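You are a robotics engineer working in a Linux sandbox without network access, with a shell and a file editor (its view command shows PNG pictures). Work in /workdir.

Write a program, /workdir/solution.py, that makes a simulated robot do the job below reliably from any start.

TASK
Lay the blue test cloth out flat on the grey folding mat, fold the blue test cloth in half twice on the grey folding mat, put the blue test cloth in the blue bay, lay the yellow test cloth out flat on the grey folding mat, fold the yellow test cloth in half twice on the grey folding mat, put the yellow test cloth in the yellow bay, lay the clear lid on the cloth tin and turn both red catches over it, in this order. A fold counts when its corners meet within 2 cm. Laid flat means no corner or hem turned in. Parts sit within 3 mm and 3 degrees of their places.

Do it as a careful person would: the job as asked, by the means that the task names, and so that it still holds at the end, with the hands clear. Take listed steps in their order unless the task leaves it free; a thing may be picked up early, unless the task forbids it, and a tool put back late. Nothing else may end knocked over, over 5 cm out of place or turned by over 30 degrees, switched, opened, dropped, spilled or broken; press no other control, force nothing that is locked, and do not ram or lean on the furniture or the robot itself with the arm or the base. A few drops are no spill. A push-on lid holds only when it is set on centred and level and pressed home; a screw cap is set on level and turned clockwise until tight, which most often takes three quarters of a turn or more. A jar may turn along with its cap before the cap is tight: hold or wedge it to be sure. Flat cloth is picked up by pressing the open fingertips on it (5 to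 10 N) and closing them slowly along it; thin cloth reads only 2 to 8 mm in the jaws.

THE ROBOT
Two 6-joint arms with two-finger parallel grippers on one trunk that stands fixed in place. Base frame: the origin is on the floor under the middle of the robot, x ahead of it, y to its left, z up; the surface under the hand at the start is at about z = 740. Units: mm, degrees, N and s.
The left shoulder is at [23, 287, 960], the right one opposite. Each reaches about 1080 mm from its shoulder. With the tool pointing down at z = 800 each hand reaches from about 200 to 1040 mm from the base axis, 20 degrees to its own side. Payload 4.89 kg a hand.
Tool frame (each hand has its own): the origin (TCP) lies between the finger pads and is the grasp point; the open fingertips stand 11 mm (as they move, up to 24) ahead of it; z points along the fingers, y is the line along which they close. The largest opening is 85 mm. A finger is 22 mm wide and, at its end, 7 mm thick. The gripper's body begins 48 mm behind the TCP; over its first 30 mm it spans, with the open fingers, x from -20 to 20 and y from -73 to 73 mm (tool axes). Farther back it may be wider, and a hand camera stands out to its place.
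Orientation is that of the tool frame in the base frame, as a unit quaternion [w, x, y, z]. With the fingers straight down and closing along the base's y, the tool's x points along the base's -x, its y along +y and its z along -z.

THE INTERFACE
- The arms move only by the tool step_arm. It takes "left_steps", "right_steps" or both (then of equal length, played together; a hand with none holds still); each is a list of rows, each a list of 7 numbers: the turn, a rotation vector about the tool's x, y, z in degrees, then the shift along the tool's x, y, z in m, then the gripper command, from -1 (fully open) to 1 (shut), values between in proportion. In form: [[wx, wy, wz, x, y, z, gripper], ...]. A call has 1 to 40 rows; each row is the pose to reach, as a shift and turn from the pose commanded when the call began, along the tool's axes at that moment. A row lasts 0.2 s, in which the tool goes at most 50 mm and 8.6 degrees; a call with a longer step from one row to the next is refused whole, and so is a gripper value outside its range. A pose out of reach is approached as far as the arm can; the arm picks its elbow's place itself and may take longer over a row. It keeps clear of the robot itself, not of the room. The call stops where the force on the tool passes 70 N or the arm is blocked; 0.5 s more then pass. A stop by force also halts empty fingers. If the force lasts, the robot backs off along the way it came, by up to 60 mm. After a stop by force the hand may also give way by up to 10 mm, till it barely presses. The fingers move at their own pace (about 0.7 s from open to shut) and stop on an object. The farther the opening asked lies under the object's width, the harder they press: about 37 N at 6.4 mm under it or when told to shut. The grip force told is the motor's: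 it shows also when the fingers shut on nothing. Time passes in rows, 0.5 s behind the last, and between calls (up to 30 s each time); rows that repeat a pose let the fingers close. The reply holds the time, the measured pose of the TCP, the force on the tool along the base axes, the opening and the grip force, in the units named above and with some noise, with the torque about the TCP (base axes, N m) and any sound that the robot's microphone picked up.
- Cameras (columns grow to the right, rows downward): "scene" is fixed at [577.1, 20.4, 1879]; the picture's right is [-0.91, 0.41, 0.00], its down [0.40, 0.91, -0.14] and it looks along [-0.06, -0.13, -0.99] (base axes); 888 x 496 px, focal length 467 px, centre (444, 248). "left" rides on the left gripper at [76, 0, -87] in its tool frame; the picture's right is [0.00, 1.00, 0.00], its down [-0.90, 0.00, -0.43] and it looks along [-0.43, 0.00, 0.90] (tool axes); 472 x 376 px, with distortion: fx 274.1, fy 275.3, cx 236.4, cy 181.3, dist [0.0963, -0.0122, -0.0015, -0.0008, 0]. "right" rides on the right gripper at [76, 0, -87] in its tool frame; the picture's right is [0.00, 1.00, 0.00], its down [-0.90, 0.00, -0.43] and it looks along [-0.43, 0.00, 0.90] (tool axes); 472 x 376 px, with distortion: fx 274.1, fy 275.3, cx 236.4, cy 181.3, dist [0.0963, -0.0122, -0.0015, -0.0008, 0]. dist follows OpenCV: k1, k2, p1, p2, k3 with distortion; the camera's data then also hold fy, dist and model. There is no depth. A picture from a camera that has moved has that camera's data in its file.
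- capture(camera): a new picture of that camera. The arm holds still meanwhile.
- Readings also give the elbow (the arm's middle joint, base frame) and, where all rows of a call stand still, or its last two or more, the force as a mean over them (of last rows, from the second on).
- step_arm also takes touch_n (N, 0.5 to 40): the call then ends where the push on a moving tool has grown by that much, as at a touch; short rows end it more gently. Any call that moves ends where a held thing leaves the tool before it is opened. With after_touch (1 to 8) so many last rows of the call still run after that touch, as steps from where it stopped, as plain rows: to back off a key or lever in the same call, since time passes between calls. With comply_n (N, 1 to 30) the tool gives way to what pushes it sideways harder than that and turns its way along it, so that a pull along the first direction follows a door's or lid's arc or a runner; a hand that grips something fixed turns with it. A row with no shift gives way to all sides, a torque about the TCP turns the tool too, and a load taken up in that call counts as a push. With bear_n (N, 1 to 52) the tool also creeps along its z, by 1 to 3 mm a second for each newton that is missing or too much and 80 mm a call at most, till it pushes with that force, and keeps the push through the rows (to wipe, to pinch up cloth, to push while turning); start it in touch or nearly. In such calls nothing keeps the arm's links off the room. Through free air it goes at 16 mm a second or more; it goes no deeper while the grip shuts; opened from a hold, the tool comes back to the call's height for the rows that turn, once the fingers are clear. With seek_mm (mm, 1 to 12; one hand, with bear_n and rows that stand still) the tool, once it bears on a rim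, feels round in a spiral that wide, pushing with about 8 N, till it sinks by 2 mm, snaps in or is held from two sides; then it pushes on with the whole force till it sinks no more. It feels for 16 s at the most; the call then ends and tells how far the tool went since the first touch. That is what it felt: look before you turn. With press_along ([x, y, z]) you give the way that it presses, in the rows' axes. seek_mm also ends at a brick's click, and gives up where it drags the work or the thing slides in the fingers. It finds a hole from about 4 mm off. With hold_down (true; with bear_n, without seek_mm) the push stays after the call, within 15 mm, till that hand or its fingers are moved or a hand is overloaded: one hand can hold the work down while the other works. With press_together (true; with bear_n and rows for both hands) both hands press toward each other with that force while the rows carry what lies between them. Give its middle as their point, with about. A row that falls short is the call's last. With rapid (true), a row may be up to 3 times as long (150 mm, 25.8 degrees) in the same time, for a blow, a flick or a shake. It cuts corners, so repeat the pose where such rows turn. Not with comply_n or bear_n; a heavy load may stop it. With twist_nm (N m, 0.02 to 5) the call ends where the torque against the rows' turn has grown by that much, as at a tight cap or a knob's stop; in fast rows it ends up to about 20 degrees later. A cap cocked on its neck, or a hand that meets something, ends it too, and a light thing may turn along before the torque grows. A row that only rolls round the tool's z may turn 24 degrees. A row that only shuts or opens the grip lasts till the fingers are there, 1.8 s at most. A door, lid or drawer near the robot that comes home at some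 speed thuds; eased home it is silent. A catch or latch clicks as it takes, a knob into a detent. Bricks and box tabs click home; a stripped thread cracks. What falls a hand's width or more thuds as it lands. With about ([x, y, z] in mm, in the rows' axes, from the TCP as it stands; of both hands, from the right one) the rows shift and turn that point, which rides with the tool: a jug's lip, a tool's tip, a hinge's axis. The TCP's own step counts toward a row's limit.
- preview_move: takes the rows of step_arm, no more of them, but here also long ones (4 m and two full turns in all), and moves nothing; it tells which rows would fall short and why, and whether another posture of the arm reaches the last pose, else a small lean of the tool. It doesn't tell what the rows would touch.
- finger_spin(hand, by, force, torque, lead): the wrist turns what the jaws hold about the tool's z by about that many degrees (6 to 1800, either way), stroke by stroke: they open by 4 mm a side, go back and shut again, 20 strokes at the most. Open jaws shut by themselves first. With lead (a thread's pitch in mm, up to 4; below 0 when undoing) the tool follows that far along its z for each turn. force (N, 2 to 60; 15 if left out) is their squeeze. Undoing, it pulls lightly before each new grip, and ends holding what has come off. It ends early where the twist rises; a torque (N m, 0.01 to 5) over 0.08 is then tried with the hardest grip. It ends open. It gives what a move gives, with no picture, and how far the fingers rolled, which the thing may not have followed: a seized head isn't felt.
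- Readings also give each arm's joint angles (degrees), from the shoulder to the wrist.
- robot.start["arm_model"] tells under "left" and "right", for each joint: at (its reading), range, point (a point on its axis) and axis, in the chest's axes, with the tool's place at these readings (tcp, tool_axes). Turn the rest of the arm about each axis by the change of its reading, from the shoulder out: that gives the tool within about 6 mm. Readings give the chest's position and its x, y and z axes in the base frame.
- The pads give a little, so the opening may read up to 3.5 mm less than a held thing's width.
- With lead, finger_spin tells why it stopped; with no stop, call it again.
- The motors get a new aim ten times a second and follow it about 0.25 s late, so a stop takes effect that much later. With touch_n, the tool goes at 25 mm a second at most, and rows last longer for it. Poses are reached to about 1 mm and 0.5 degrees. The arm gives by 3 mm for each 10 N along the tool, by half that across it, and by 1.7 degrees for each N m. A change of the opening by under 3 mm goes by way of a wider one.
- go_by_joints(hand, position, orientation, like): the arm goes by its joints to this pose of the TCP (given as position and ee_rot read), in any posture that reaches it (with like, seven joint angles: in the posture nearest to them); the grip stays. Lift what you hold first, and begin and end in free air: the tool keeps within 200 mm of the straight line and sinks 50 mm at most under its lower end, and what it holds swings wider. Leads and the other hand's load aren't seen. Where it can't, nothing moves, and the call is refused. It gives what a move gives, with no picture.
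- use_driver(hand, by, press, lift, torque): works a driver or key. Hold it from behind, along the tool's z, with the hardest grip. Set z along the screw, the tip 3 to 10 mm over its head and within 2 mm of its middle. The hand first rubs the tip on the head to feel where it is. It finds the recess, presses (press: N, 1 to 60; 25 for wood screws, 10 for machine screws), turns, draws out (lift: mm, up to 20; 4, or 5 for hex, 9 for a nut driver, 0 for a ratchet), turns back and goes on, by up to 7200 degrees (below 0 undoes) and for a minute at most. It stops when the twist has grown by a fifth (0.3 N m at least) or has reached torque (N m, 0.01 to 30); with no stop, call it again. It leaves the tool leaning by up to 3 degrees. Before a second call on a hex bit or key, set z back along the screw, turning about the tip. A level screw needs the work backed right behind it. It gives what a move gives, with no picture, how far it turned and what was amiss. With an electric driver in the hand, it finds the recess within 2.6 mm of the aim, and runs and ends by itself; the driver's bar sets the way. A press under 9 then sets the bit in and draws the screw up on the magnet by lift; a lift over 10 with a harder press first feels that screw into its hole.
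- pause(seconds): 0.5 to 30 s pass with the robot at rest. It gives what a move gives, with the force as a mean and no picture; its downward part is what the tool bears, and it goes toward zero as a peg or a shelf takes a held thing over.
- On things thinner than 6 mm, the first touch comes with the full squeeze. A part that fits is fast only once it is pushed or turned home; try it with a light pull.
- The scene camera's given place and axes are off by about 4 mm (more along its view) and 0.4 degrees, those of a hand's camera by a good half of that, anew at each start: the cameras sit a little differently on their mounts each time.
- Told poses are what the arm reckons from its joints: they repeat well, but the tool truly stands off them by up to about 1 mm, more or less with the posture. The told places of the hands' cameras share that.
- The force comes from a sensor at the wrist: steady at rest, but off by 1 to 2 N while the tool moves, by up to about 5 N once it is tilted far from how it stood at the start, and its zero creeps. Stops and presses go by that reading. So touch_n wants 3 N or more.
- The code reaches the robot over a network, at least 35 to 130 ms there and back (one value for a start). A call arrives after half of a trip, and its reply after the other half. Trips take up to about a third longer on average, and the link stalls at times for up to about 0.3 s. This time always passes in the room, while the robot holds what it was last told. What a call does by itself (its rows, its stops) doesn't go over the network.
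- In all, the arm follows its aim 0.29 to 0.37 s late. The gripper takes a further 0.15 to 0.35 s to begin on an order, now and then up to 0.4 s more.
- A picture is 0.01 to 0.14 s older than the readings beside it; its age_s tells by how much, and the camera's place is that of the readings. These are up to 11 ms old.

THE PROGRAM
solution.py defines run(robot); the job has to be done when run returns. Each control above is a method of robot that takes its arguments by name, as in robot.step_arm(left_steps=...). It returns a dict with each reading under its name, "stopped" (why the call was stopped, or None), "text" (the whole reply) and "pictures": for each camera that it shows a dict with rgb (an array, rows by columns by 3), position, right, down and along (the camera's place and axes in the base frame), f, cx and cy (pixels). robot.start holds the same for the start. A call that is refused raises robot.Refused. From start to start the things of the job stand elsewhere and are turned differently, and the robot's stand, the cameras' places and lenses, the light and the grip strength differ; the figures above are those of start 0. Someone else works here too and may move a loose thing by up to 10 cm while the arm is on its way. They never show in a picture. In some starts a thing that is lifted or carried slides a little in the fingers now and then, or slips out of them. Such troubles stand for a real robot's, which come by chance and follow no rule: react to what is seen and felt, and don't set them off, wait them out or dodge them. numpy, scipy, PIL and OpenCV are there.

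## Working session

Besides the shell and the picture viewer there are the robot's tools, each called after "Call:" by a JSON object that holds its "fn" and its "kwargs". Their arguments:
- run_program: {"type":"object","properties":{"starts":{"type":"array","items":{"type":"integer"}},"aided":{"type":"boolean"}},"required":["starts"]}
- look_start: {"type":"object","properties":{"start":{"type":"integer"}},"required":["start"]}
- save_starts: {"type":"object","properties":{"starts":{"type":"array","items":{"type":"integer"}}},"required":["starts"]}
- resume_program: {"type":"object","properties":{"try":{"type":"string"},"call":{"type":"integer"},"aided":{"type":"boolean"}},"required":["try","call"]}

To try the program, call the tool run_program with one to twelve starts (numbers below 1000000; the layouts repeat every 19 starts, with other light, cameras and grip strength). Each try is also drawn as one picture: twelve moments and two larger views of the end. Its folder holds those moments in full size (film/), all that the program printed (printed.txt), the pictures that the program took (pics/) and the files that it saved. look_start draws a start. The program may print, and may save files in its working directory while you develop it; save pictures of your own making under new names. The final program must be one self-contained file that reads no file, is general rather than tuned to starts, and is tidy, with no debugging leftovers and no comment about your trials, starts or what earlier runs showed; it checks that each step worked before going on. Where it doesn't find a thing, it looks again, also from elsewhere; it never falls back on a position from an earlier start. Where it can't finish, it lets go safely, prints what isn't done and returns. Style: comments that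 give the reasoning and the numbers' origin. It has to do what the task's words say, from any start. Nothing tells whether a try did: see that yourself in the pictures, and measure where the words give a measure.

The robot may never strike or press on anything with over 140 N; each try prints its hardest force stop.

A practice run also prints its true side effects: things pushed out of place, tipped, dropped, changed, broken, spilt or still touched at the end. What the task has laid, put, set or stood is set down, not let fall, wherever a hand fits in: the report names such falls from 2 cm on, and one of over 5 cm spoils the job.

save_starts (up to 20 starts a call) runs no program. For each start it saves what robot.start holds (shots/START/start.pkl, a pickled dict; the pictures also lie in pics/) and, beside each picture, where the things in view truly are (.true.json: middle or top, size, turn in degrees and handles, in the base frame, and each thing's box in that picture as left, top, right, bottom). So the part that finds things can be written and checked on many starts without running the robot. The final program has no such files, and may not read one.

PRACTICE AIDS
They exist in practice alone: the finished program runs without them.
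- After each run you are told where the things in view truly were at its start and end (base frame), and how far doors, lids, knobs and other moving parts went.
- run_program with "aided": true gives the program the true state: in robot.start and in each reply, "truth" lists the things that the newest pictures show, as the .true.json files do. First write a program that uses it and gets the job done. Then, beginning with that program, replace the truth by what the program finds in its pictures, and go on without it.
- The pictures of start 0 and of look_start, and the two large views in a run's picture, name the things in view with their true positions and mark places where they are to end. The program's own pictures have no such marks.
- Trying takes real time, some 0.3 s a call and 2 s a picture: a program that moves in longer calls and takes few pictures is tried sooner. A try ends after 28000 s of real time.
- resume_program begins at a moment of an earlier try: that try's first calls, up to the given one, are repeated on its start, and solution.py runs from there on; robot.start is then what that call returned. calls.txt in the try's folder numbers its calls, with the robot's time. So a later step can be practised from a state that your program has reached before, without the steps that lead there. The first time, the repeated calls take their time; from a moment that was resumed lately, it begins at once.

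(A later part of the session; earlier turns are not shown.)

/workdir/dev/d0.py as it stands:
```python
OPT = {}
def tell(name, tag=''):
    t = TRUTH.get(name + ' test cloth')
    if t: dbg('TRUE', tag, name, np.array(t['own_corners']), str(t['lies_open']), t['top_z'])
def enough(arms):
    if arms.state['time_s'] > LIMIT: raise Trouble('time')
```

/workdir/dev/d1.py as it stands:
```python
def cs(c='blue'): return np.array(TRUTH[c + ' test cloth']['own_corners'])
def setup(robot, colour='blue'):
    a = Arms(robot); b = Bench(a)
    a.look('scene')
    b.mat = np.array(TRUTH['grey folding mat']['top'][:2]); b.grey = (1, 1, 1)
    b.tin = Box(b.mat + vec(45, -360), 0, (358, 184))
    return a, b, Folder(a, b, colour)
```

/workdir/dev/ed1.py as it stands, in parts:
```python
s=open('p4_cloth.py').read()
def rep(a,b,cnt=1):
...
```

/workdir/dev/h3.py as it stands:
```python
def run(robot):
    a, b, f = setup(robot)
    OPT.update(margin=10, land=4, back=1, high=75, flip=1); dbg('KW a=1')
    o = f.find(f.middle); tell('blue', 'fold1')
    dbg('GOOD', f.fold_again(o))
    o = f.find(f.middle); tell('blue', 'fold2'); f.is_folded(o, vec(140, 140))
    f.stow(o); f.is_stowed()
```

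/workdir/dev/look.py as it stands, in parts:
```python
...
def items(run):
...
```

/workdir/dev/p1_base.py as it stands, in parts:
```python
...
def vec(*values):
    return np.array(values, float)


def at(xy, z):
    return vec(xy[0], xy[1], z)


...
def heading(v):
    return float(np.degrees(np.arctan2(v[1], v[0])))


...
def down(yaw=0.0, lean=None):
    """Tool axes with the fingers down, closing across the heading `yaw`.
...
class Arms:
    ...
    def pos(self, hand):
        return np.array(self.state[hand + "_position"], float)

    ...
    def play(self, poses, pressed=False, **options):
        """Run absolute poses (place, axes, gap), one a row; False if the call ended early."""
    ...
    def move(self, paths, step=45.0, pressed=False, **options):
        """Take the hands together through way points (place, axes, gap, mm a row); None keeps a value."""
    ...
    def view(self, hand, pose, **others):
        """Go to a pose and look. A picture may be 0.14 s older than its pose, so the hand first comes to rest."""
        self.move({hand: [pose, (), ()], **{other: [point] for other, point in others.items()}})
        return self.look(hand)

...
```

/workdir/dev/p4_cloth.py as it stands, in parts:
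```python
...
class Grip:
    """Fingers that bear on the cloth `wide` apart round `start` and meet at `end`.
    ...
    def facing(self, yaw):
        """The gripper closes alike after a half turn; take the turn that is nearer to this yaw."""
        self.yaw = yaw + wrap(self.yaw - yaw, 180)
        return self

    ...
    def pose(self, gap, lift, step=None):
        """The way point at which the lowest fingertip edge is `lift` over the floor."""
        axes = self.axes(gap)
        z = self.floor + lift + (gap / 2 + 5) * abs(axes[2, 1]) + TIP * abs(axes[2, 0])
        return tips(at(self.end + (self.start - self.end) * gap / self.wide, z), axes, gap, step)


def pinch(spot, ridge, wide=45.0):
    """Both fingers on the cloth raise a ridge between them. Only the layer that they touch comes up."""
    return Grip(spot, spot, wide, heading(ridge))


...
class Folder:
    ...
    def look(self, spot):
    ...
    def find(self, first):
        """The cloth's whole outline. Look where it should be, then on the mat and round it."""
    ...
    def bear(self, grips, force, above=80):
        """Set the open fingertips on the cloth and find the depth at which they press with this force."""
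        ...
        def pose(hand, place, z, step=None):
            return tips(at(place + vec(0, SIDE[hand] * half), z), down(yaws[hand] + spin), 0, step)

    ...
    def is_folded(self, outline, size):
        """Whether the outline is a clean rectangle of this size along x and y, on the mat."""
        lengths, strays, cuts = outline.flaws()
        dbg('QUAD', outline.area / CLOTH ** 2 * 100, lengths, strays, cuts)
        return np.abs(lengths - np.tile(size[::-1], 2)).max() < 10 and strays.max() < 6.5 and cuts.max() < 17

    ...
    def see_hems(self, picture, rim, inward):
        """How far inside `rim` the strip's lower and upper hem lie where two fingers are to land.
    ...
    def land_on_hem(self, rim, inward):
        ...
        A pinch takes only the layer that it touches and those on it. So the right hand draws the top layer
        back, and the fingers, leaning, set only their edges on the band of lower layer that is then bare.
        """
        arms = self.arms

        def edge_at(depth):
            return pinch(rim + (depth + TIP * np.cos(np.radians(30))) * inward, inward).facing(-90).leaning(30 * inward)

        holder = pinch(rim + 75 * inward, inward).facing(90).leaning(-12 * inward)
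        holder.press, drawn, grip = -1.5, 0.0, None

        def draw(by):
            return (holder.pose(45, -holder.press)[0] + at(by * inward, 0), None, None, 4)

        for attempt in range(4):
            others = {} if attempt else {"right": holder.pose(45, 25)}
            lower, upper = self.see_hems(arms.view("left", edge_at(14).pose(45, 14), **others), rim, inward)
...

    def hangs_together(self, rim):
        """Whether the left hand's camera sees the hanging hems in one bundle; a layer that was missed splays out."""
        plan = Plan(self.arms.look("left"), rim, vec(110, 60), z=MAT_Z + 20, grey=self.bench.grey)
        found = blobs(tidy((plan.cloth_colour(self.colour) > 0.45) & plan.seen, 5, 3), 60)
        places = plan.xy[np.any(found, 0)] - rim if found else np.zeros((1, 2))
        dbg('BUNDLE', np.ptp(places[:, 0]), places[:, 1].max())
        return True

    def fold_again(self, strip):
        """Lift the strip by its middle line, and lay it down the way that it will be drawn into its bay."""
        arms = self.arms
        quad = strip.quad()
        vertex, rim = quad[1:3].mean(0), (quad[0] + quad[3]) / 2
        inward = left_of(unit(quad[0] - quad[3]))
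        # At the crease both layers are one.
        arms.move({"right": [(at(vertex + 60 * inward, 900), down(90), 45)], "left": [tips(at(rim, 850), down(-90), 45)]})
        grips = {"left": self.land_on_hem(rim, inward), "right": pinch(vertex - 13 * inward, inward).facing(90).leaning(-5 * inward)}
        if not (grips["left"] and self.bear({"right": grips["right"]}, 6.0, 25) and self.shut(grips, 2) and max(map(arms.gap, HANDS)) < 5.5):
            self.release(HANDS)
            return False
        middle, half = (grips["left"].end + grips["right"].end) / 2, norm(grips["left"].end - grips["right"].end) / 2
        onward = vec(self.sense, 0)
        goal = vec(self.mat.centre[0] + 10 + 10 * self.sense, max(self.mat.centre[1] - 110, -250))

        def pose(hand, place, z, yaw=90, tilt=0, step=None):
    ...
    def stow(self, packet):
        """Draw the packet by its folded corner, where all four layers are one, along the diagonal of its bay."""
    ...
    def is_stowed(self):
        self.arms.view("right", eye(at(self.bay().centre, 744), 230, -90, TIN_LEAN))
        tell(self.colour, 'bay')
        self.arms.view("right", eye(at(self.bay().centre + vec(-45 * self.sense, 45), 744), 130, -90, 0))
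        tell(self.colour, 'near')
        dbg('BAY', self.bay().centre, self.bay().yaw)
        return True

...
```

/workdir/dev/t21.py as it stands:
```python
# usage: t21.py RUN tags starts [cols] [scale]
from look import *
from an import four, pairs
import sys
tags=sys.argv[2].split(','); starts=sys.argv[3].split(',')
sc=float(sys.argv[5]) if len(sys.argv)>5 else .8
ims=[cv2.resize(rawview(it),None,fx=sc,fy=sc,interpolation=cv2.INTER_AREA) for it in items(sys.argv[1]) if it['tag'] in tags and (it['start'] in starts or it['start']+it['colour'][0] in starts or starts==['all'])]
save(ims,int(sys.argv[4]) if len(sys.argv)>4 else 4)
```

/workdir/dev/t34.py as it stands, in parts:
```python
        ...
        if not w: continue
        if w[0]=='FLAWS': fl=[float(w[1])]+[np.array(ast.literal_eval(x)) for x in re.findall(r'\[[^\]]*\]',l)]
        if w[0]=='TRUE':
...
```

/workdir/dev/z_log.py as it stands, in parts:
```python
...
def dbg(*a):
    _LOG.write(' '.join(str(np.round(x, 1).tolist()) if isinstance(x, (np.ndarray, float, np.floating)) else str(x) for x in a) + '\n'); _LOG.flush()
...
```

Call:
{"fn": "resume_program", "kwargs": {"try": "055_start118", "call": 52, "aided": true}}

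```text
start 118: the program ran to its end; ended at 191 s after 42 calls; force stops 0; side effects: fab tin is still touched; picture: runs/058_start118/film.png
truly, at the start (base frame, mm): blue test cloth middle [859.0, 57.0, 754.0], its own corners [[763.0, 61.0, 741.0], [733.0, 14.0, 741.0], [908.0, -65.0, 764.0], [946.0, 132.0, 745.0]], 40% lying open; grey folding mat top [545.0, -82.0, 742.0], turned -90.0 degrees; blue bay top [500.0, -442.0, 744.0], turned -90.0 degrees; yellow test cloth middle [808.0, -184.0, 759.0], its own corners [[796.0, -154.0, 741.0], [749.0, -231.0, 741.0], [862.0, -292.0, 741.0], [882.0, -133.0, 741.0]], 27% lying open; yellow bay top [680.0, -442.0, 744.0], turned -90.0 degrees; clear tin lid middle [628.0, 296.0, 757.0], turned 103.0 degrees; back turn catch middle [782.0, -438.0, 800.0], turned to 0.0 degrees (shut 0.0, open 90.0); cloth tin middle [590.0, -442.0, 765.0], turned -90.0 degrees; front turn catch middle [398.0, -438.0, 800.0], turned to -0.0 degrees (shut 0.0, open 90.0)
truly, at the end (base frame, mm): blue test cloth middle [534.0, -121.0, 745.0], its own corners [[412.0, -51.0, 751.0], [411.0, -50.0, 746.0], [656.0, -46.0, 747.0], [651.0, -59.0, 751.0]], 50% lying open; grey folding mat top [545.0, -82.0, 742.0], turned -90.0 degrees; blue bay top [500.0, -442.0, 744.0], turned -90.0 degrees; yellow test cloth middle [807.0, -183.0, 758.0], its own corners [[793.0, -152.0, 740.0], [750.0, -231.0, 741.0], [862.0, -292.0, 741.0], [882.0, -133.0, 741.0]], 28% lying open; yellow bay top [680.0, -442.0, 744.0], turned -90.0 degrees; clear tin lid middle [628.0, 296.0, 757.0], turned 103.0 degrees; cloth tin middle [590.0, -442.0, 765.0], turned -90.0 degrees; front turn catch middle [398.0, -438.0, 800.0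], turned to 0.0 degrees (shut 0.0, open 90.0); back turn catch middle [782.0, -438.0, 800.0], turned to -0.0 degrees (shut 0.0, open 90.0)
truly, parts that move: back turn catch turns from 0 (shut) to 90 (open) degrees: 0 at the start, 0 to 0 on the way, -0 at the end; front turn catch turns from 0 (shut) to 90 (open) degrees: -0 at the start, -0 to -0 on the way, 0 at the end
```

```bash
cd /workdir/dev; cut -c1-230 ../runs/058*/log.txt | sed 's/ T\[[^]]*\]//g'; python3 t24.py 058; python3 t21.py 058 hover,hang,fold2,packet,bay,near all 4 0.7
```

```text
[1 1s t=None] capture  {'camera': 'scene'}
KW a=1
[2 3s t=119.5] step_arm 3  l:[425.1, 258.2, 1020.2] F[-0.1, 0.2, 0.4] g24.0/0.0 r:[556.7, -79.7, 1102.8] F[-0.3, 0.3, 0.7] g84.8/0.1
[3 4s t=None] capture  {'camera': 'right'}
TRUE fold1 blue [[399.0, -31.0, 751.0], [399.0, -32.0, 745.0], [672.0, -31.0, 747.0], [665.0, -38.0, 752.0]] 0.52 753.0
[4 6s t=123.0] step_arm 13  l:[534.0, -33.5, 873.0] F[-0.3, -0.3, 0.7] g44.8/0.2 r:[530.2, -231.7, 900.3] F[-0.1, 0.4, 0.3] g44.8/0.0
[5 8s t=124.9] step_arm 6  l:[532.7, -41.2, 779.1] F[0.4, -0.3, 0.9] g44.8/0.1 r:[532.6, -111.6, 790.7] F[-0.3, -0.2, -0.1] g44.8/0.1
[6 9s t=None] capture  {'camera': 'left'}
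HEM -5.5 -2.0 41
HEM -6.0 -3.5 22
TRUE hover blue [[399.0, -31.0, 751.0], [399.0, -32.0, 745.0], [672.0, -31.0, 747.0], [665.0, -38.0, 752.0]] 0.52 753.0
[7 10s t=126.2] step_arm 3  r:[532.3, -112.7, 789.7] F[-0.5, -0.3, 0.4] g44.8/0.1
[8 14s t=127.9] step_arm 5  r:[532.3, -112.8, 767.6] F[-0.1, -0.3, 0.5] g44.8/0.0
[9 19s t=129.2] step_arm 3  r:[532.3, -112.8, 766.4] F[-0.4, -0.7, 3.3] g45.2/0.4
FELT 2.9
[10 26s t=130.9] step_arm 5  r:[532.4, -124.5, 766.3] F[-0.5, 2.6, 2.9] g45.2/0.4
[11 31s t=132.2] step_arm 3  l:[532.5, -41.3, 779.1] F[0.5, 0.0, 0.9] g44.8/0.1
[12 32s t=None] capture  {'camera': 'left'}
HEM 3.0 8.0 90
HEM 3.0 7.0 67
TRUE hover blue [[405.0, -34.0, 751.0], [404.0, -34.0, 746.0], [667.0, -34.0, 748.0], [660.0, -43.0, 751.0]] 0.5 754.0
[13 37s t=133.8] step_arm 4  r:[532.7, -133.8, 766.4] F[-0.2, 3.2, 3.3] g45.2/0.2
[14 42s t=135.1] step_arm 3  l:[533.1, -41.8, 779.0] F[0.3, 0.0, 0.9] g44.8/0.1
[15 43s t=None] capture  {'camera': 'left'}
HEM 12.0 17.0 99
HEM 17.5 -20.0 0
TRUE hover blue [[409.0, -40.0, 751.0], [408.0, -40.0, 746.0], [663.0, -38.0, 747.0], [657.0, -50.0, 751.0]] 0.5 755.0
[16 50s t=136.9] step_arm 5  r:[532.3, -147.3, 766.5] F[-0.9, 3.4, 4.1] g45.2/0.2
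[17 54s t=138.2] step_arm 3  l:[533.1, -42.0, 778.1] F[0.5, 0.2, 1.1] g44.8/0.0
[18 55s t=None] capture  {'camera': 'left'}
HEM 23.5 28.5 87
HEM 27.0 29.5 9
TRUE hover blue [[412.0, -51.0, 751.0], [411.0, -50.0, 746.0], [656.0, -46.0, 747.0], [651.0, -59.0, 751.0]] 0.5 760.0
[19 59s t=140.0] step_arm 5  r:[531.6, -148.8, 789.3] F[-0.2, -0.4, -0.3] g44.8/0.1
[20 62s t=142.1] step_arm 5  l:[533.0, -40.9, 847.9] F[1.2, -0.7, 0.6] g28.0/0.1 r:[533.0, -148.3, 859.8] F[-0.3, -0.1, -0.2] g28.0/0.1
GOOD False
[21 65s t=146.2] step_arm 17  l:[425.8, 258.5, 1019.5] F[0.3, -0.4, 0.1] g28.0/0.0 r:[557.6, -79.9, 1103.1] F[-0.2, -0.4, 0.2] g85.2/0.2
[22 66s t=None] capture  {'camera': 'right'}
TRUE fold2 blue [[412.0, -51.0, 751.0], [411.0, -50.0, 746.0], [656.0, -46.0, 747.0], [651.0, -59.0, 751.0]] 0.5 759.0
QUAD 49.0 [140.0, 287.2, 135.1, 250.7] [0.6, 5.6, 2.6, 7.0] [0.2, 10.1, 11.6, -0.4]
[23 69s t=150.9] step_arm 19  r:[632.2, -3.8, 834.8] F[1.4, 0.7, 0.0] g85.2/0.0
[24 70s t=None] capture  {'camera': 'right'}
TRUE packet blue [[412.0, -51.0, 751.0], [411.0, -50.0, 746.0], [656.0, -46.0, 747.0], [651.0, -59.0, 751.0]] 0.5 759.0
[25 72s t=154.0] step_arm 12  r:[590.1, -391.2, 1014.0] F[0.5, 0.6, -0.2] g85.2/0.1
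[26 74s t=None] capture  {'camera': 'right'}
[27 78s t=161.0] step_arm 30  r:[386.4, -185.6, 775.0] F[0.1, 1.1, -0.6] g50.5/0.0
[28 82s t=163.8] step_arm 9  r:[397.0, -186.1, 771.9] F[0.0, 0.5, -0.8] g0.0/24.3
[29 83s t=164.9] step_arm 2  r:[397.0, -185.8, 789.8] F[0.4, 0.3, -1.1] g0.0/24.4
GRIP 0.0
[30 84s t=167.2] step_arm 5  r:[397.4, -185.7, 859.9] F[0.0, 0.8, -1.2] g28.0/0.1
[31 85s t=169.1] step_arm 6  r:[390.7, -181.5, 774.2] F[0.4, 0.0, -0.6] g50.0/0.0
[32 89s t=172.0] step_arm 9  r:[402.0, -182.3, 771.5] F[0.2, 0.6, -0.9] g0.0/26.4
[33 91s t=173.1] step_arm 2  r:[402.1, -182.2, 789.2] F[0.8, 0.4, -1.1] g0.0/26.3
GRIP 0.0
[34 93s t=175.1] step_arm 5  r:[401.8, -182.4, 859.1] F[0.0, 0.6, -1.2] g28.0/0.1
[35 94s t=177.2] step_arm 6  r:[396.6, -176.4, 773.7] F[0.5, 0.9, -0.3] g50.0/0.0
[36 99s t=180.1] step_arm 9  r:[407.8, -176.3, 771.0] F[-0.4, 0.3, -0.8] g0.0/27.1
[37 100s t=181.1] step_arm 2  r:[407.6, -176.5, 788.9] F[-0.1, 0.7, -1.0] g0.0/26.3
GRIP 0.0
[38 102s t=183.4] step_arm 5  r:[407.2, -176.5, 858.9] F[0.1, 0.5, -1.5] g28.0/0.1
[39 106s t=189.5] step_arm 27  r:[494.3, -423.8, 899.0] F[0.3, 0.8, 0.0] g85.2/0.1
[40 107s t=None] capture  {'camera': 'right'}
TRUE bay blue [[412.0, -51.0, 751.0], [411.0, -50.0, 746.0], [656.0, -46.0, 747.0], [651.0, -59.0, 751.0]] 0.5 759.0
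[41 109s t=191.3] step_arm 5  r:[541.5, -435.4, 788.4] F[-0.9, 1.0, 3.1] g85.5/0.5
[42 110s t=None] capture  {'camera': 'right'}
TRUE near blue [[412.0, -51.0, 751.0], [411.0, -50.0, 746.0], [656.0, -46.0, 747.0], [651.0, -59.0, 751.0]] 0.5 759.0
BAY [495.5, -442.2] -0.1
8
```

```bash
cd /workdir/dev; cat > ed.py <<'E'
class Ed:
    def __init__(s,f): s.f=f; s.s=open(f).read()
    def rep(s,a,b,cnt=1):
        assert s.s.count(a)==cnt,(a,s.s.count(a)); s.s=s.s.replace(a,b)
    def between(s,a,b,new):
        i=s.s.index(a); j=s.s.index(b,i); s.s=s.s[:i]+new+s.s[j:]
    def save(s): open(s.f,'w').write(s.s)
E
python3 - <<'E'
from ed import Ed
e=Ed('p4_cloth.py')
e.between('        holder = pinch(rim + 75','    def hangs_together','''        holder = Grip(rim + 82 * inward, rim + 112 * inward, 60.0, heading(inward) + 90).facing(0)
        holder.press, gap, grip = 0.0, holder.wide, None

        def squeeze(first, last):
            gaps = [*np.linspace(first, last, max(2, int(abs(last - first) / 4) + 1)), last, last]
            arms.play({"right": [holder.pose(now, -holder.press)[:2] + (then,) for now, then in zip(gaps, gaps[1:])]}, pressed=True)
            return last

        for attempt in range(4):
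            others = {} if attempt else {"right": holder.pose(gap, 25)}
            lower, upper = self.see_hems(arms.view("left", edge_at(14).pose(45, 14), **others), rim, inward)
            tell(self.colour, 'hover')
            if upper - lower >= OPT['margin']:
                dbg('BARE', upper - lower, holder.wide - gap)
                grip = edge_at(lower + OPT['land'])
                grip.press = 0.0
                if not self.bear({"left": grip}, 6.0, 14):
                    grip = None
                break
            if gap < 32 or not (attempt or self.bear({"right": holder}, 7.0, 25)):
                break
            gap = squeeze(gap, gap - (OPT['margin'] + 3 - (upper - lower)))
        if gap < holder.wide:
            if OPT['back']:
                gap = squeeze(gap, min(holder.wide, gap + max(4, upper - lower - 5)))
            arms.move({"right": [holder.pose(gap, 25, 12)]}, pressed=True)
        return grip

''')
e.rep('744), 130, -90, 0))','744), 180, -90, 0))')
e.rep('(at(vertex + 60 * inward, 900), down(90), 45)','(at(vertex + 60 * inward, 900), down(0), 60)')
e.save()
E
./mk.sh p1_base.py p2_see.py p3_bench.py p4_cloth.py d0.py d1.py h3.py
```

```text
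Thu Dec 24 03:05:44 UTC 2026
```

Call:
{"fn": "resume_program", "kwargs": {"try": "055_start118", "call": 52, "aided": true}}

```text
start 118: the program ran to its end; ended at 208 s after 42 calls; force stops 0; side effects: none; picture: runs/059_start118/film.png
truly, at the start (base frame, mm): blue test cloth middle [859.0, 57.0, 754.0], its own corners [[763.0, 61.0, 741.0], [733.0, 14.0, 741.0], [908.0, -65.0, 764.0], [946.0, 132.0, 745.0]], 40% lying open; grey folding mat top [545.0, -82.0, 742.0], turned -90.0 degrees; blue bay top [500.0, -442.0, 744.0], turned -90.0 degrees; yellow test cloth middle [808.0, -184.0, 759.0], its own corners [[796.0, -154.0, 741.0], [749.0, -231.0, 741.0], [862.0, -292.0, 741.0], [882.0, -133.0, 741.0]], 27% lying open; yellow bay top [680.0, -442.0, 744.0], turned -90.0 degrees; clear tin lid middle [628.0, 296.0, 757.0], turned 103.0 degrees; back turn catch middle [782.0, -438.0, 800.0], turned to 0.0 degrees (shut 0.0, open 90.0); cloth tin middle [590.0, -442.0, 765.0], turned -90.0 degrees; front turn catch middle [398.0, -438.0, 800.0], turned to -0.0 degrees (shut 0.0, open 90.0)
truly, at the end (base frame, mm): blue test cloth middle [531.0, -100.0, 744.0], its own corners [[401.0, -34.0, 750.0], [399.0, -35.0, 745.0], [668.0, -39.0, 748.0], [658.0, -50.0, 751.0]], 49% lying open; grey folding mat top [545.0, -82.0, 742.0], turned -90.0 degrees; blue bay top [500.0, -442.0, 744.0], turned -90.0 degrees; yellow test cloth middle [807.0, -183.0, 758.0], its own corners [[793.0, -152.0, 740.0], [750.0, -231.0, 741.0], [862.0, -292.0, 741.0], [882.0, -133.0, 741.0]], 28% lying open; yellow bay top [680.0, -442.0, 744.0], turned -90.0 degrees; clear tin lid middle [628.0, 296.0, 757.0], turned 103.0 degrees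; cloth tin middle [590.0, -442.0, 765.0], turned -90.0 degrees; front turn catch middle [398.0, -438.0, 800.0], turned to -0.0 degrees (shut 0.0, open 90.0); back turn catch middle [782.0, -438.0, 800.0], turned to 0.0 degrees (shut 0.0, open 90.0)
truly, parts that move: back turn catch turns from 0 (shut) to 90 (open) degrees: 0 at the start, 0 to 0 on the way, 0 at the end; front turn catch turns from 0 (shut) to 90 (open) degrees: -0 at the start, -0 to -0 on the way, -0 at the end
```

```bash
cd /workdir/dev; cut -c1-200 ../runs/059*/log.txt | sed 's/ T\[[^]]*\]//g'; python3 t24.py 059; python3 t21.py 059 hover,hang,fold2,packet,bay,near all 4 0.7
```

```text
[1 1s t=None] capture  {'camera': 'scene'}
KW a=1
[2 2s t=119.4] step_arm 3  l:[425.3, 258.2, 1020.2] F[-0.2, 0.4, 0.4] g24.0/0.0 r:[556.6, -79.7, 1102.8] F[-0.5, -0.3, 0.4] g84.8/0.1
[3 3s t=None] capture  {'camera': 'right'}
TRUE fold1 blue [[399.0, -31.0, 751.0], [399.0, -32.0, 745.0], [672.0, -31.0, 747.0], [665.0, -38.0, 752.0]] 0.52 753.0
[4 6s t=122.8] step_arm 11  l:[533.7, -33.4, 873.3] F[-0.5, 0.1, 0.4] g44.8/0.2 r:[529.5, -231.2, 900.9] F[0.5, 0.3, 0.2] g60.0/0.0
[5 7s t=124.7] step_arm 6  l:[533.1, -41.5, 779.1] F[-0.2, 0.0, 1.0] g44.8/0.1 r:[533.4, -114.3, 786.6] F[-0.3, 0.3, 0.0] g60.0/0.1
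[6 9s t=None] capture  {'camera': 'left'}
HEM -5.0 -2.0 37
HEM -6.0 -3.5 41
TRUE hover blue [[399.0, -31.0, 751.0], [399.0, -32.0, 745.0], [672.0, -31.0, 747.0], [665.0, -38.0, 752.0]] 0.52 753.0
[7 10s t=126.1] step_arm 3  r:[532.3, -114.2, 786.7] F[0.0, -0.2, -0.1] g60.0/0.0
[8 14s t=127.8] step_arm 5  r:[532.6, -115.0, 762.1] F[-0.4, 0.3, 2.4] g60.0/0.4
FELT 2.5
[9 19s t=129.2] step_arm 4  r:[532.8, -119.1, 764.2] F[-0.5, 2.6, 7.7] g48.8/1.8
[10 24s t=130.5] step_arm 3  l:[532.9, -40.9, 778.2] F[0.4, 0.2, 1.1] g44.8/0.0
[11 25s t=None] capture  {'camera': 'left'}
HEM -5.0 6.5 105
HEM -5.5 5.0 57
TRUE hover blue [[403.0, -32.0, 751.0], [399.0, -32.0, 746.0], [672.0, -31.0, 747.0], [661.0, -39.0, 752.0]] 0.52 754.0
BARE 10.0 11.5
[12 30s t=131.9] step_arm 3  l:[532.2, -27.6, 779.1] F[0.4, -0.6, 0.9] g44.8/0.0
[13 36s t=133.4] step_arm 4  l:[533.3, -26.4, 766.9] F[0.3, 0.8, 6.1] g45.2/0.2
FELT 5.2
[14 47s t=135.7] step_arm 3  r:[532.8, -118.8, 763.4] F[-1.4, -0.2, 7.3] g54.5/1.4
[15 52s t=136.9] step_arm 3  r:[532.3, -118.5, 787.0] F[-0.3, 0.3, -0.3] g54.0/0.1
[16 67s t=140.4] step_arm 14  r:[530.4, -159.2, 790.7] F[-0.3, -0.1, 0.0] g45.2/0.1
[17 76s t=142.3] step_arm 6  r:[529.6, -159.6, 765.3] F[-1.6, 1.3, 5.7] g45.2/0.3
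FELT 5.7
[18 122s t=155.5] step_arm 9  l:[533.5, -24.9, 768.1] F[0.4, -0.3, 1.0] g0.0/26.1 r:[530.0, -160.1, 767.5] F[0.1, 0.0, 1.0] g0.0/22.4
[19 126s t=156.6] step_arm 2  l:[533.1, -25.0, 776.4] F[0.0, -0.8, 1.1] g0.0/25.7 r:[529.2, -160.2, 773.9] F[-0.3, -0.7, 0.3] g0.0/23.0 STOP stopped in row 2 (right hand): 
GRIP 0.0 0.0
[20 134s t=158.9] step_arm 5  l:[533.5, -25.1, 845.8] F[0.6, -0.6, 0.2] g28.0/0.1 r:[529.7, -160.4, 844.4] F[0.1, 0.2, -0.3] g28.0/0.0
GOOD False
[21 138s t=162.9] step_arm 17  l:[424.5, 257.8, 1019.6] F[0.0, -0.3, 0.3] g28.0/0.1 r:[556.4, -79.9, 1103.3] F[0.1, 0.0, 0.3] g84.8/0.0
[22 139s t=None] capture  {'camera': 'right'}
TRUE fold2 blue [[401.0, -34.0, 750.0], [399.0, -35.0, 745.0], [668.0, -40.0, 748.0], [658.0, -50.0, 751.0]] 0.49 756.0
QUAD 49.5 [138.9, 262.6, 137.9, 270.4] [1.1, 6.4, 1.5, 3.3] [6.2, 0.4, 4.3, 5.4]
[23 142s t=167.7] step_arm 19  r:[640.2, 17.0, 834.1] F[1.1, 1.0, 0.4] g84.8/0.0
[24 144s t=None] capture  {'camera': 'right'}
TRUE packet blue [[401.0, -34.0, 750.0], [399.0, -35.0, 745.0], [668.0, -40.0, 748.0], [658.0, -50.0, 751.0]] 0.49 756.0
[25 146s t=170.9] step_arm 12  r:[589.2, -390.6, 1015.8] F[-0.1, 0.0, -0.1] g84.8/0.1
[26 147s t=None] capture  {'camera': 'right'}
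[27 153s t=177.9] step_arm 30  r:[396.6, -157.4, 773.6] F[0.3, 0.4, -1.1] g50.0/0.1
[28 157s t=180.7] step_arm 9  r:[408.5, -158.1, 770.4] F[-0.4, 0.7, -1.0] g0.0/26.3
[29 160s t=181.8] step_arm 2  r:[408.3, -158.0, 788.7] F[0.1, 0.6, -1.5] g0.0/26.1
GRIP 0.0
[30 161s t=183.9] step_arm 5  r:[408.0, -158.0, 858.5] F[0.3, 0.2, -1.4] g28.0/0.0
[31 162s t=185.8] step_arm 6  r:[400.4, -153.4, 773.6] F[0.2, 0.4, -0.6] g50.0/0.0
[32 167s t=188.7] step_arm 9  r:[411.6, -152.9, 770.6] F[-0.1, 0.6, -0.6] g0.0/26.6
[33 169s t=189.7] step_arm 2  r:[411.3, -152.9, 788.4] F[0.1, 0.3, -1.3] g0.0/26.3
GRIP 0.0
[34 171s t=192.0] step_arm 5  r:[411.4, -153.1, 858.5] F[0.3, 0.5, -0.8] g28.0/0.0
[35 173s t=193.9] step_arm 6  r:[405.3, -149.0, 774.0] F[0.1, 0.4, -0.7] g50.0/0.1
[36 180s t=196.7] step_arm 9  r:[416.1, -148.7, 771.7] F[-0.2, 0.3, -0.6] g0.0/26.7
[37 183s t=197.8] step_arm 2  r:[416.1, -148.7, 788.6] F[0.1, 0.5, -1.1] g0.0/26.3
GRIP 0.0
[38 185s t=199.9] step_arm 5  r:[415.8, -148.6, 859.0] F[0.1, 0.4, -0.6] g28.0/0.0
[39 191s t=206.2] step_arm 27  r:[497.4, -423.9, 899.2] F[0.0, 1.0, 0.1] g85.2/0.0
[40 192s t=None] capture  {'camera': 'right'}
TRUE bay blue [[401.0, -34.0, 750.0], [399.0, -35.0, 745.0], [668.0, -39.0, 748.0], [658.0, -50.0, 751.0]] 0.49 756.0
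[41 193s t=207.8] step_arm 4  r:[539.9, -420.9, 836.9] F[-0.4, -0.1, -0.1] g85.2/0.0
[42 195s t=None] capture  {'camera': 'right'}
TRUE near blue [[401.0, -34.0, 750.0], [399.0, -35.0, 745.0], [668.0, -39.0, 748.0], [658.0, -50.0, 751.0]] 0.49 756.0
BAY [495.7, -442.1] -0.1
6
```

View /workdir/dev/v/s.jpg

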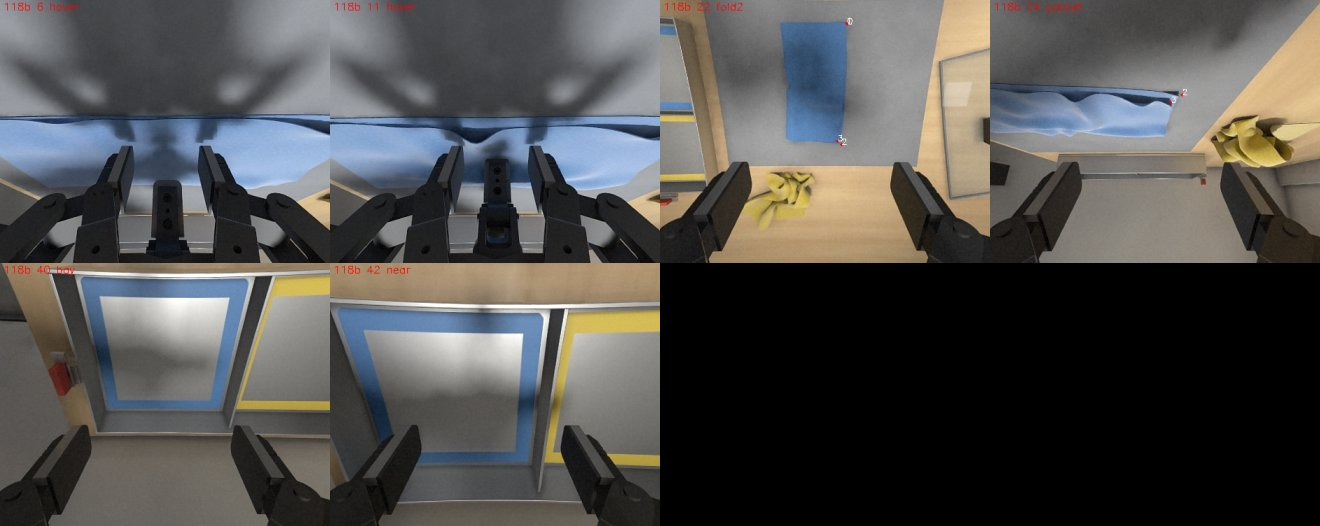

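```bash
cd /workdir/dev; grep -n "^\[1[3-9] " ../runs/059*/log.txt | cut -c1-420; echo; grep -n -A8 "^BARE" ../runs/055_start118/log.txt | cut -c1-330 | head -24; sed -n 12,20p ../runs/059*/calls.txt | cut -c1-300
```

```text
23:[13 36s t=133.4] step_arm 4  l:[533.3, -26.4, 766.9] F[0.3, 0.8, 6.1] T[0.02, 0.02] g45.2/0.2
25:[14 47s t=135.7] step_arm 3  r:[532.8, -118.8, 763.4] F[-1.4, -0.2, 7.3] T[-0.12, 0.05] g54.5/1.4
26:[15 52s t=136.9] step_arm 3  r:[532.3, -118.5, 787.0] F[-0.3, 0.3, -0.3] T[-0.01, -0.04] g54.0/0.1
27:[16 67s t=140.4] step_arm 14  r:[530.4, -159.2, 790.7] F[-0.3, -0.1, 0.0] T[0.02, -0.02] g45.2/0.1
28:[17 76s t=142.3] step_arm 6  r:[529.6, -159.6, 765.3] F[-1.6, 1.3, 5.7] T[-0.08, 0.0] g45.2/0.3
30:[18 122s t=155.5] step_arm 9  l:[533.5, -24.9, 768.1] F[0.4, -0.3, 1.0] T[0.07, 0.01] g0.0/26.1 r:[530.0, -160.1, 767.5] F[0.1, 0.0, 1.0] T[0.04, -0.03] g0.0/22.4
31:[19 126s t=156.6] step_arm 2  l:[533.1, -25.0, 776.4] F[0.0, -0.8, 1.1] T[0.2, 0.01] g0.0/25.7 r:[529.2, -160.2, 773.9] F[-0.3, -0.7, 0.3] T[0.12, -0.03] g0.0/23.0 STOP stopped in row 2 (right hand): the held thing left the tool; the comma

109:BARE 8.0
110-[72 317s t=163.7] step_arm 5  l:[533.5, -29.6, 789.7] F[0.8, -0.1, 0.9] T[0.08, 0.09] g44.8/0.0 r:[531.8, -154.8, 790.0] F[-0.2, -0.2, 0.0] T[0.04, -0.01] g44.8/0.0
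111-[73 322s t=165.4] step_arm 5  l:[533.4, -29.3, 766.4] F[0.3, -0.4, 4.2] T[0.14, 0.1] g45.2/0.3 r:[532.1, -155.9, 765.1] F[-1.8, -0.5, 6.4] T[-0.02, 0.09] g45.2/0.1
112-FELT 6.4 3.3
113-[74 346s t=170.3] step_arm 9  l:[534.1, -27.7, 768.3] F[0.1, -0.7, 5.2] T[0.11, 0.08] g3.2/29.1 r:[531.8, -155.4, 767.9] F[0.2, 0.8, 0.2] T[0.02, -0.02] g1.5/32.9
114-[75 352s t=171.4] step_arm 2  l:[533.9, -28.1, 786.8] F[0.7, -0.9, 0.3] T[0.06, 0.09] g3.2/28.7 r:[531.9, -156.0, 786.6] F[-0.4, 0.6, -0.6] T[0.01, -0.05] g1.5/32.7
115-GRIP 1.5 3.2
116-[76 377s t=175.3] step_arm 16  l:[711.8, -134.8, 911.4] F[0.8, -0.2, 0.6] T[0.02, 0.05] g3.2/28.7 r:[712.6, -261.4, 914.5] F[-0.7, 0.2, -0.1] T[0.02, -0.09] g1.5/32.9
117-[77 379s t=None] capture  {'camera': 'left'}
--
417:BARE 7.5
418-[252 1650s t=599.8] step_arm 5  l:[531.2, -30.7, 790.2] F[0.6, 0.5, 1.8] T[0.09, 0.06] g44.8/0.0 r:[531.4, -156.5, 788.7] F[-0.6, -0.1, 0.1] T[0.02, -0.09] g45.2/0.1
419-[253 1655s t=601.5] step_arm 5  l:[530.3, -30.5, 766.2] F[-0.2, 0.7, 5.1] T[0.09, 0.07] g45.2/0.9 r:[531.8, -156.4, 765.6] F[-1.2, -0.1, 4.7] T[-0.05, -0.08] g45.2/0.1
420-FELT 4.6 3.3
421-[254 1683s t=610.1] step_arm 9  l:[530.3, -29.6, 768.3] F[-0.5, 0.4, 5.7] T[0.06, 0.12] g2.5/32.7 r:[531.8, -156.2, 768.3] F[0.1, 1.4, 0.2] T[0.05, 0.0] g6.8/3.3
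422-[255 1688s t=611.8] step_arm 2  l:[530.1, -29.9, 786.7] F[0.4, -0.1, 1.4] T[0.11, 0.05] g2.5/32.5 r:[531.1, -155.9, 787.9] F[0.0, 0.2, -0.6] T[-0.02, 0.01] g1.5/28.1
423-GRIP 1.5 2.5
424-[256 1704s t=615.6] step_arm 16  l:[373.0, -133.7, 911.9] F[0.6, 0.0, 1.3] T[0.09, 0.09] g2.5/32.8 r:[373.5, -261.6, 914.7] F[0.0, 0.4, -0.3] T[-0.01, 0.01] g1.5/28.2
425-[257 1706s t=None] capture  {'camera': 'left'}
12 16.9 s capture
13 20.3 s step_arm
14 23.8 s step_arm
15 23.8 s capture
16 27.4 s step_arm
17 29.5 s step_arm
18 29.6 s capture
19 31.9 s step_arm
20 35.0 s step_arm
```

```bash
cd /workdir/dev; cat > h3.py <<'E'
def run(robot):
    a, b, f = setup(robot)
    OPT.update(margin=10, land=4, back=1, high=75, flip=1); dbg('KW a=1')
    o = f.find(f.middle); tell('blue', 'fold1')
    def shut(grips, ease):
        shares = [*np.linspace(1, 0, 8), 0, 0]
        rows = {h: [g.pose(g.wide * now, ease * max(0, 1 - now / 0.3) - g.press)[:2] + (g.wide * then,) for now, then in zip(shares, shares[1:])] for h, g in grips.items()}
        dbg('PRESS', *[g.press for g in grips.values()], *[a.aim[h][0] for h in grips], *[a.pos(h) for h in grips])
        for i in range(0, 9, 2):
            a.play({h: r[i:i + 2] for h, r in rows.items()}, pressed=True)
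            a.look('left'); tell('blue', 'shut'); a.look('right'); tell('blue', 'shut')
        return False
    f.shut = shut
    f.fold_again(o)
E
./mk.sh p1_base.py p2_see.py p3_bench.py p4_cloth.py d0.py d1.py h3.py
```

```text
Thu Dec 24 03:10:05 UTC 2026
```

Call:
{"fn": "resume_program", "kwargs": {"try": "055_start118", "call": 52, "aided": true}}

```text
start 118: the program ran to its end; ended at 155 s after 33 calls; force stops 0; side effects: none; picture: runs/060_start118/film.png
truly, at the start (base frame, mm): blue test cloth middle [859.0, 57.0, 754.0], its own corners [[763.0, 61.0, 741.0], [733.0, 14.0, 741.0], [908.0, -65.0, 764.0], [946.0, 132.0, 745.0]], 40% lying open; grey folding mat top [545.0, -82.0, 742.0], turned -90.0 degrees; blue bay top [500.0, -442.0, 744.0], turned -90.0 degrees; yellow test cloth middle [808.0, -184.0, 759.0], its own corners [[796.0, -154.0, 741.0], [749.0, -231.0, 741.0], [862.0, -292.0, 741.0], [882.0, -133.0, 741.0]], 27% lying open; yellow bay top [680.0, -442.0, 744.0], turned -90.0 degrees; clear tin lid middle [628.0, 296.0, 757.0], turned 103.0 degrees; back turn catch middle [782.0, -438.0, 800.0], turned to 0.0 degrees (shut 0.0, open 90.0); cloth tin middle [590.0, -442.0, 765.0], turned -90.0 degrees; front turn catch middle [398.0, -438.0, 800.0], turned to -0.0 degrees (shut 0.0, open 90.0)
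truly, at the end (base frame, mm): blue test cloth middle [537.0, -98.0, 745.0], its own corners [[430.0, -20.0, 747.0], [401.0, -37.0, 751.0], [669.0, -36.0, 748.0], [659.0, -46.0, 751.0]], 49% lying open; grey folding mat top [545.0, -82.0, 742.0], turned -90.0 degrees; yellow test cloth middle [807.0, -183.0, 758.0], its own corners [[793.0, -152.0, 740.0], [750.0, -231.0, 741.0], [862.0, -292.0, 741.0], [882.0, -133.0, 741.0]], 28% lying open; yellow bay top [680.0, -442.0, 744.0], turned -90.0 degrees; clear tin lid middle [628.0, 296.0, 757.0], turned 103.0 degrees; cloth tin middle [590.0, -442.0, 765.0], turned -90.0 degrees; front turn catch middle [398.0, -438.0, 800.0], turned to -0.0 degrees (shut 0.0, open 90.0); back turn catch middle [782.0, -438.0, 800.0], turned to 0.0 degrees (shut 0.0, open 90.0)
truly, parts that move: back turn catch turns from 0 (shut) to 90 (open) degrees: 0 at the start, 0 to 0 on the way, 0 at the end; front turn catch turns from 0 (shut) to 90 (open) degrees: -0 at the start, -0 to -0 on the way, -0 at the end
```

```bash
cd /workdir/dev; grep -v "capture\|TRUE" ../runs/060*/log.txt | cut -c1-220 | sed 's/ T\[[^]]*\]//g' | tail -22; python3 t21.py 060 shut all 4 0.8
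```

```text
[8 12s t=127.5] step_arm 5  r:[532.5, -114.9, 762.1] F[-0.1, -1.3, 2.9] g60.0/0.3
FELT 2.8
[9 18s t=129.2] step_arm 5  r:[532.3, -120.8, 764.7] F[0.4, 2.2, 5.7] g46.5/0.9
[10 22s t=130.5] step_arm 3  l:[533.0, -41.6, 778.5] F[0.6, 0.1, 0.8] g44.8/0.0
HEM -5.5 9.5 105
HEM -6.0 7.0 71
BARE 12.5 13.5
[12 29s t=131.9] step_arm 3  l:[531.9, -26.0, 778.9] F[0.4, -0.3, 0.9] g44.8/0.0
[13 35s t=133.3] step_arm 4  l:[533.0, -26.3, 766.8] F[-0.7, 0.4, 5.8] g45.2/0.2
FELT 4.9
[14 43s t=135.4] step_arm 3  r:[532.3, -118.6, 763.6] F[0.2, -1.8, 5.0] g54.0/1.0
[15 49s t=136.7] step_arm 3  r:[531.5, -118.3, 787.7] F[0.1, 0.0, 0.1] g54.0/0.0
[16 62s t=140.2] step_arm 14  r:[530.7, -159.6, 789.7] F[-0.3, 0.1, 0.2] g44.8/0.3
[17 68s t=141.9] step_arm 5  r:[530.0, -159.5, 765.6] F[-1.2, 0.0, 5.5] g44.8/0.2
FELT 5.3
PRESS 0.4 1.7 [532.7, -26.1, 764.8] [530.1, -159.6, 763.3] [533.0, -26.3, 766.8] [530.0, -159.5, 765.6]
[18 78s t=144.1] step_arm 2  l:[533.1, -25.3, 767.7] F[-0.2, 1.7, 6.8] g31.2/2.3 r:[530.5, -159.2, 766.9] F[-1.8, 0.0, 6.3] g31.5/2.8
[21 95s t=147.3] step_arm 2  l:[534.2, -24.8, 768.3] F[2.4, 0.3, 6.3] g19.2/1.2 r:[530.5, -159.3, 767.8] F[-1.3, 0.0, 5.4] g18.8/1.7
[24 103s t=149.1] step_arm 2  l:[533.4, -24.5, 768.4] F[0.8, -0.4, 2.4] g5.5/0.1 r:[530.4, -159.2, 767.9] F[0.2, 0.2, 1.3] g5.5/0.0 STOP stopped in row 2 (right hand): the held thing left th
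[27 113s t=151.1] step_arm 2  l:[532.7, -25.1, 768.4] F[0.6, 0.0, 0.7] g1.5/32.6 r:[530.2, -160.4, 767.3] F[-0.4, 1.0, 1.4] g0.0/22.8
[30 119s t=152.2] step_arm 1  l:[532.8, -25.1, 768.4] F[0.6, -0.1, 0.7] g1.5/32.8 r:[530.2, -160.4, 767.3] F[-0.6, 0.8, 1.5] g0.0/23.2
[33 129s t=154.6] step_arm 5  l:[532.3, -24.9, 838.4] F[0.1, -0.1, 0.3] g27.5/0.0 r:[529.9, -160.4, 837.5] F[-0.1, -0.2, -0.6] g28.0/0.1
10
```

View /workdir/dev/v/s.jpg

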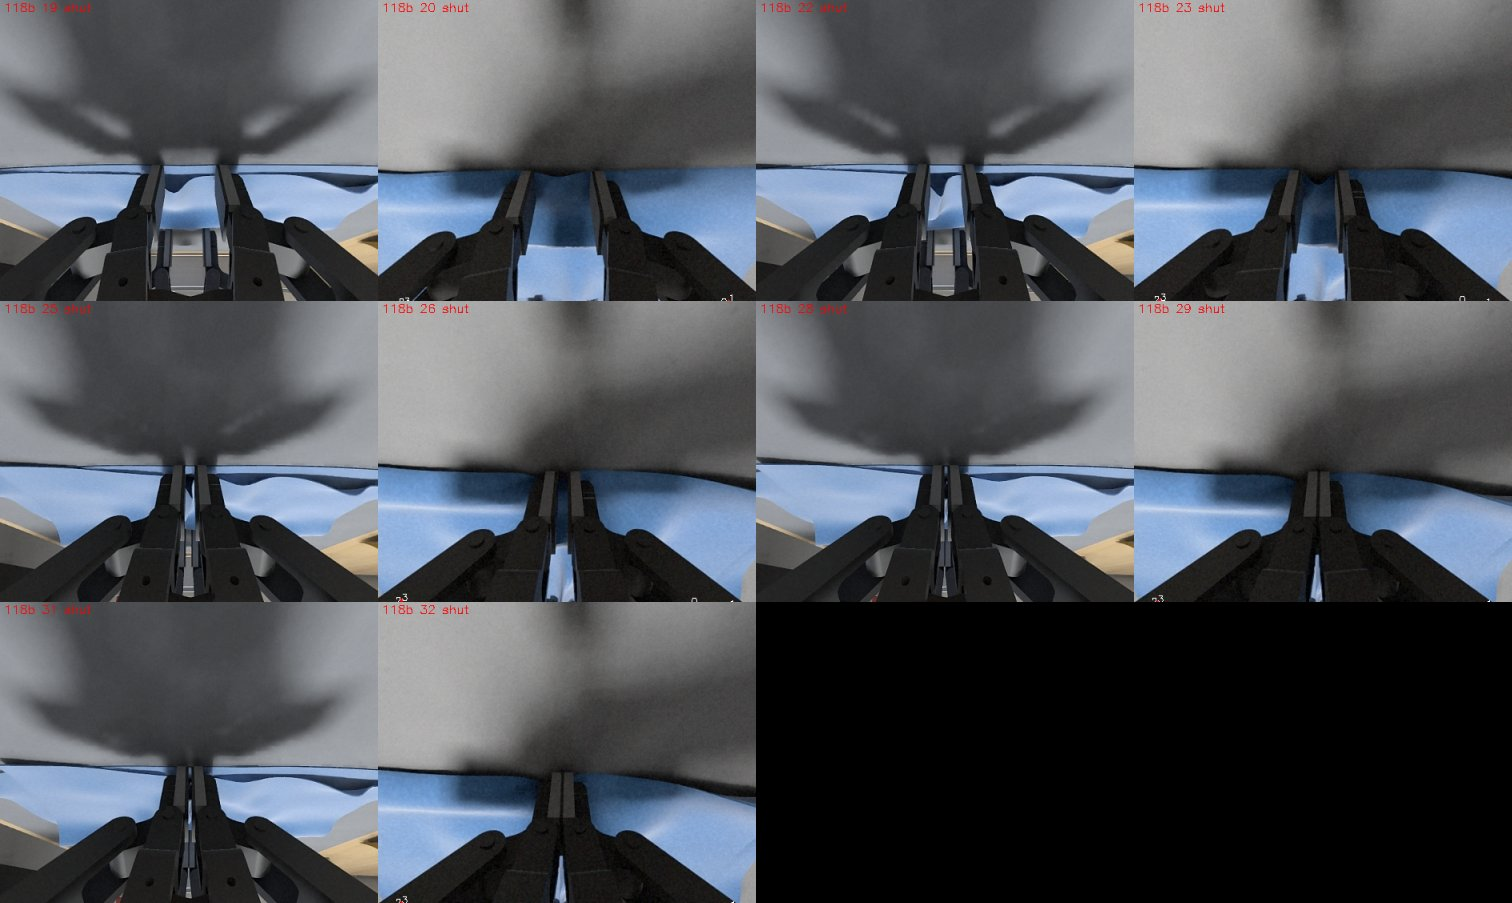

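```bash
cd /workdir/dev; M=$(grep MOUNT ../runs/055_start118/log.txt); echo $M; python3 - <<E
import re
m=re.findall(r'\[[^\]]*\]',"""$M""")
open('h3.py','w').write(f'''
def run(robot):
    a, b, f = setup(robot)
    a.mount.update(left=np.array({m[0]}), right=np.array({m[1]}))
    OPT.update(margin=10, land=5, back=1, high=75, flip=1); dbg('KW a=1')
    o = f.find(f.middle); tell('blue', 'fold1')
    if not f.fold_again(o): return
    o = f.find(f.middle); tell('blue', 'fold2'); f.is_folded(o, vec(140, 140))
    f.stow(o); f.is_stowed()
''')
E
sed -i 's/pinch(vertex - 13 \* inward/pinch(vertex - 15 * inward/' p4_cloth.py
./mk.sh p1_base.py p2_see.py p3_bench.py p4_cloth.py d0.py d1.py h3.py
```

```text
MOUNT [-0.35, 2.45, -0.73, -0.09, 0.13, -0.17] [-0.25, -3.0, 5.97, 0.27, -0.45, 0.06] [72, 69, 54, 88, 49]
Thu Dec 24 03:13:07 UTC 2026
```

Call:
{"fn": "resume_program", "kwargs": {"try": "055_start118", "call": 52, "aided": true}}

```text
start 118: the program ran to its end; ended at 204 s after 40 calls; force stops 0; side effects: none; picture: runs/061_start118/film.png
truly, at the start (base frame, mm): blue test cloth middle [859.0, 57.0, 754.0], its own corners [[763.0, 61.0, 741.0], [733.0, 14.0, 741.0], [908.0, -65.0, 764.0], [946.0, 132.0, 745.0]], 40% lying open; grey folding mat top [545.0, -82.0, 742.0], turned -90.0 degrees; blue bay top [500.0, -442.0, 744.0], turned -90.0 degrees; yellow test cloth middle [808.0, -184.0, 759.0], its own corners [[796.0, -154.0, 741.0], [749.0, -231.0, 741.0], [862.0, -292.0, 741.0], [882.0, -133.0, 741.0]], 27% lying open; yellow bay top [680.0, -442.0, 744.0], turned -90.0 degrees; clear tin lid middle [628.0, 296.0, 757.0], turned 103.0 degrees; back turn catch middle [782.0, -438.0, 800.0], turned to 0.0 degrees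 (shut 0.0, open 90.0); cloth tin middle [590.0, -442.0, 765.0], turned -90.0 degrees; front turn catch middle [398.0, -438.0, 800.0], turned to -0.0 degrees (shut 0.0, open 90.0)
truly, at the end (base frame, mm): blue test cloth middle [494.0, -445.0, 748.0], its own corners [[538.0, -368.0, 745.0], [561.0, -382.0, 745.0], [565.0, -380.0, 749.0], [566.0, -406.0, 753.0]], 27% lying open; grey folding mat top [545.0, -82.0, 742.0], turned -90.0 degrees; blue bay top [500.0, -442.0, 744.0], turned -90.0 degrees; yellow test cloth middle [807.0, -183.0, 758.0], its own corners [[793.0, -152.0, 740.0], [750.0, -232.0, 741.0], [862.0, -292.0, 741.0], [882.0, -133.0, 741.0]], 28% lying open; yellow bay top [680.0, -442.0, 744.0], turned -90.0 degrees; clear tin lid middle [628.0, 296.0, 757.0], turned 103.0 degrees; cloth tin middle [590.0, -442.0, 765.0], turned -90.0 degrees; front turn catch middle [398.0, -438.0, 800.0], turned to 0.0 degrees (shut 0.0, open 90.0); back turn catch middle [782.0, -438.0, 800.0], turned to 0.0 degrees (shut 0.0, open 90.0)
truly, parts that move: back turn catch turns from 0 (shut) to 90 (open) degrees: 0 at the start, 0 to 0 on the way, 0 at the end; front turn catch turns from 0 (shut) to 90 (open) degrees: -0 at the start, -0 to -0 on the way, 0 at the end
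```

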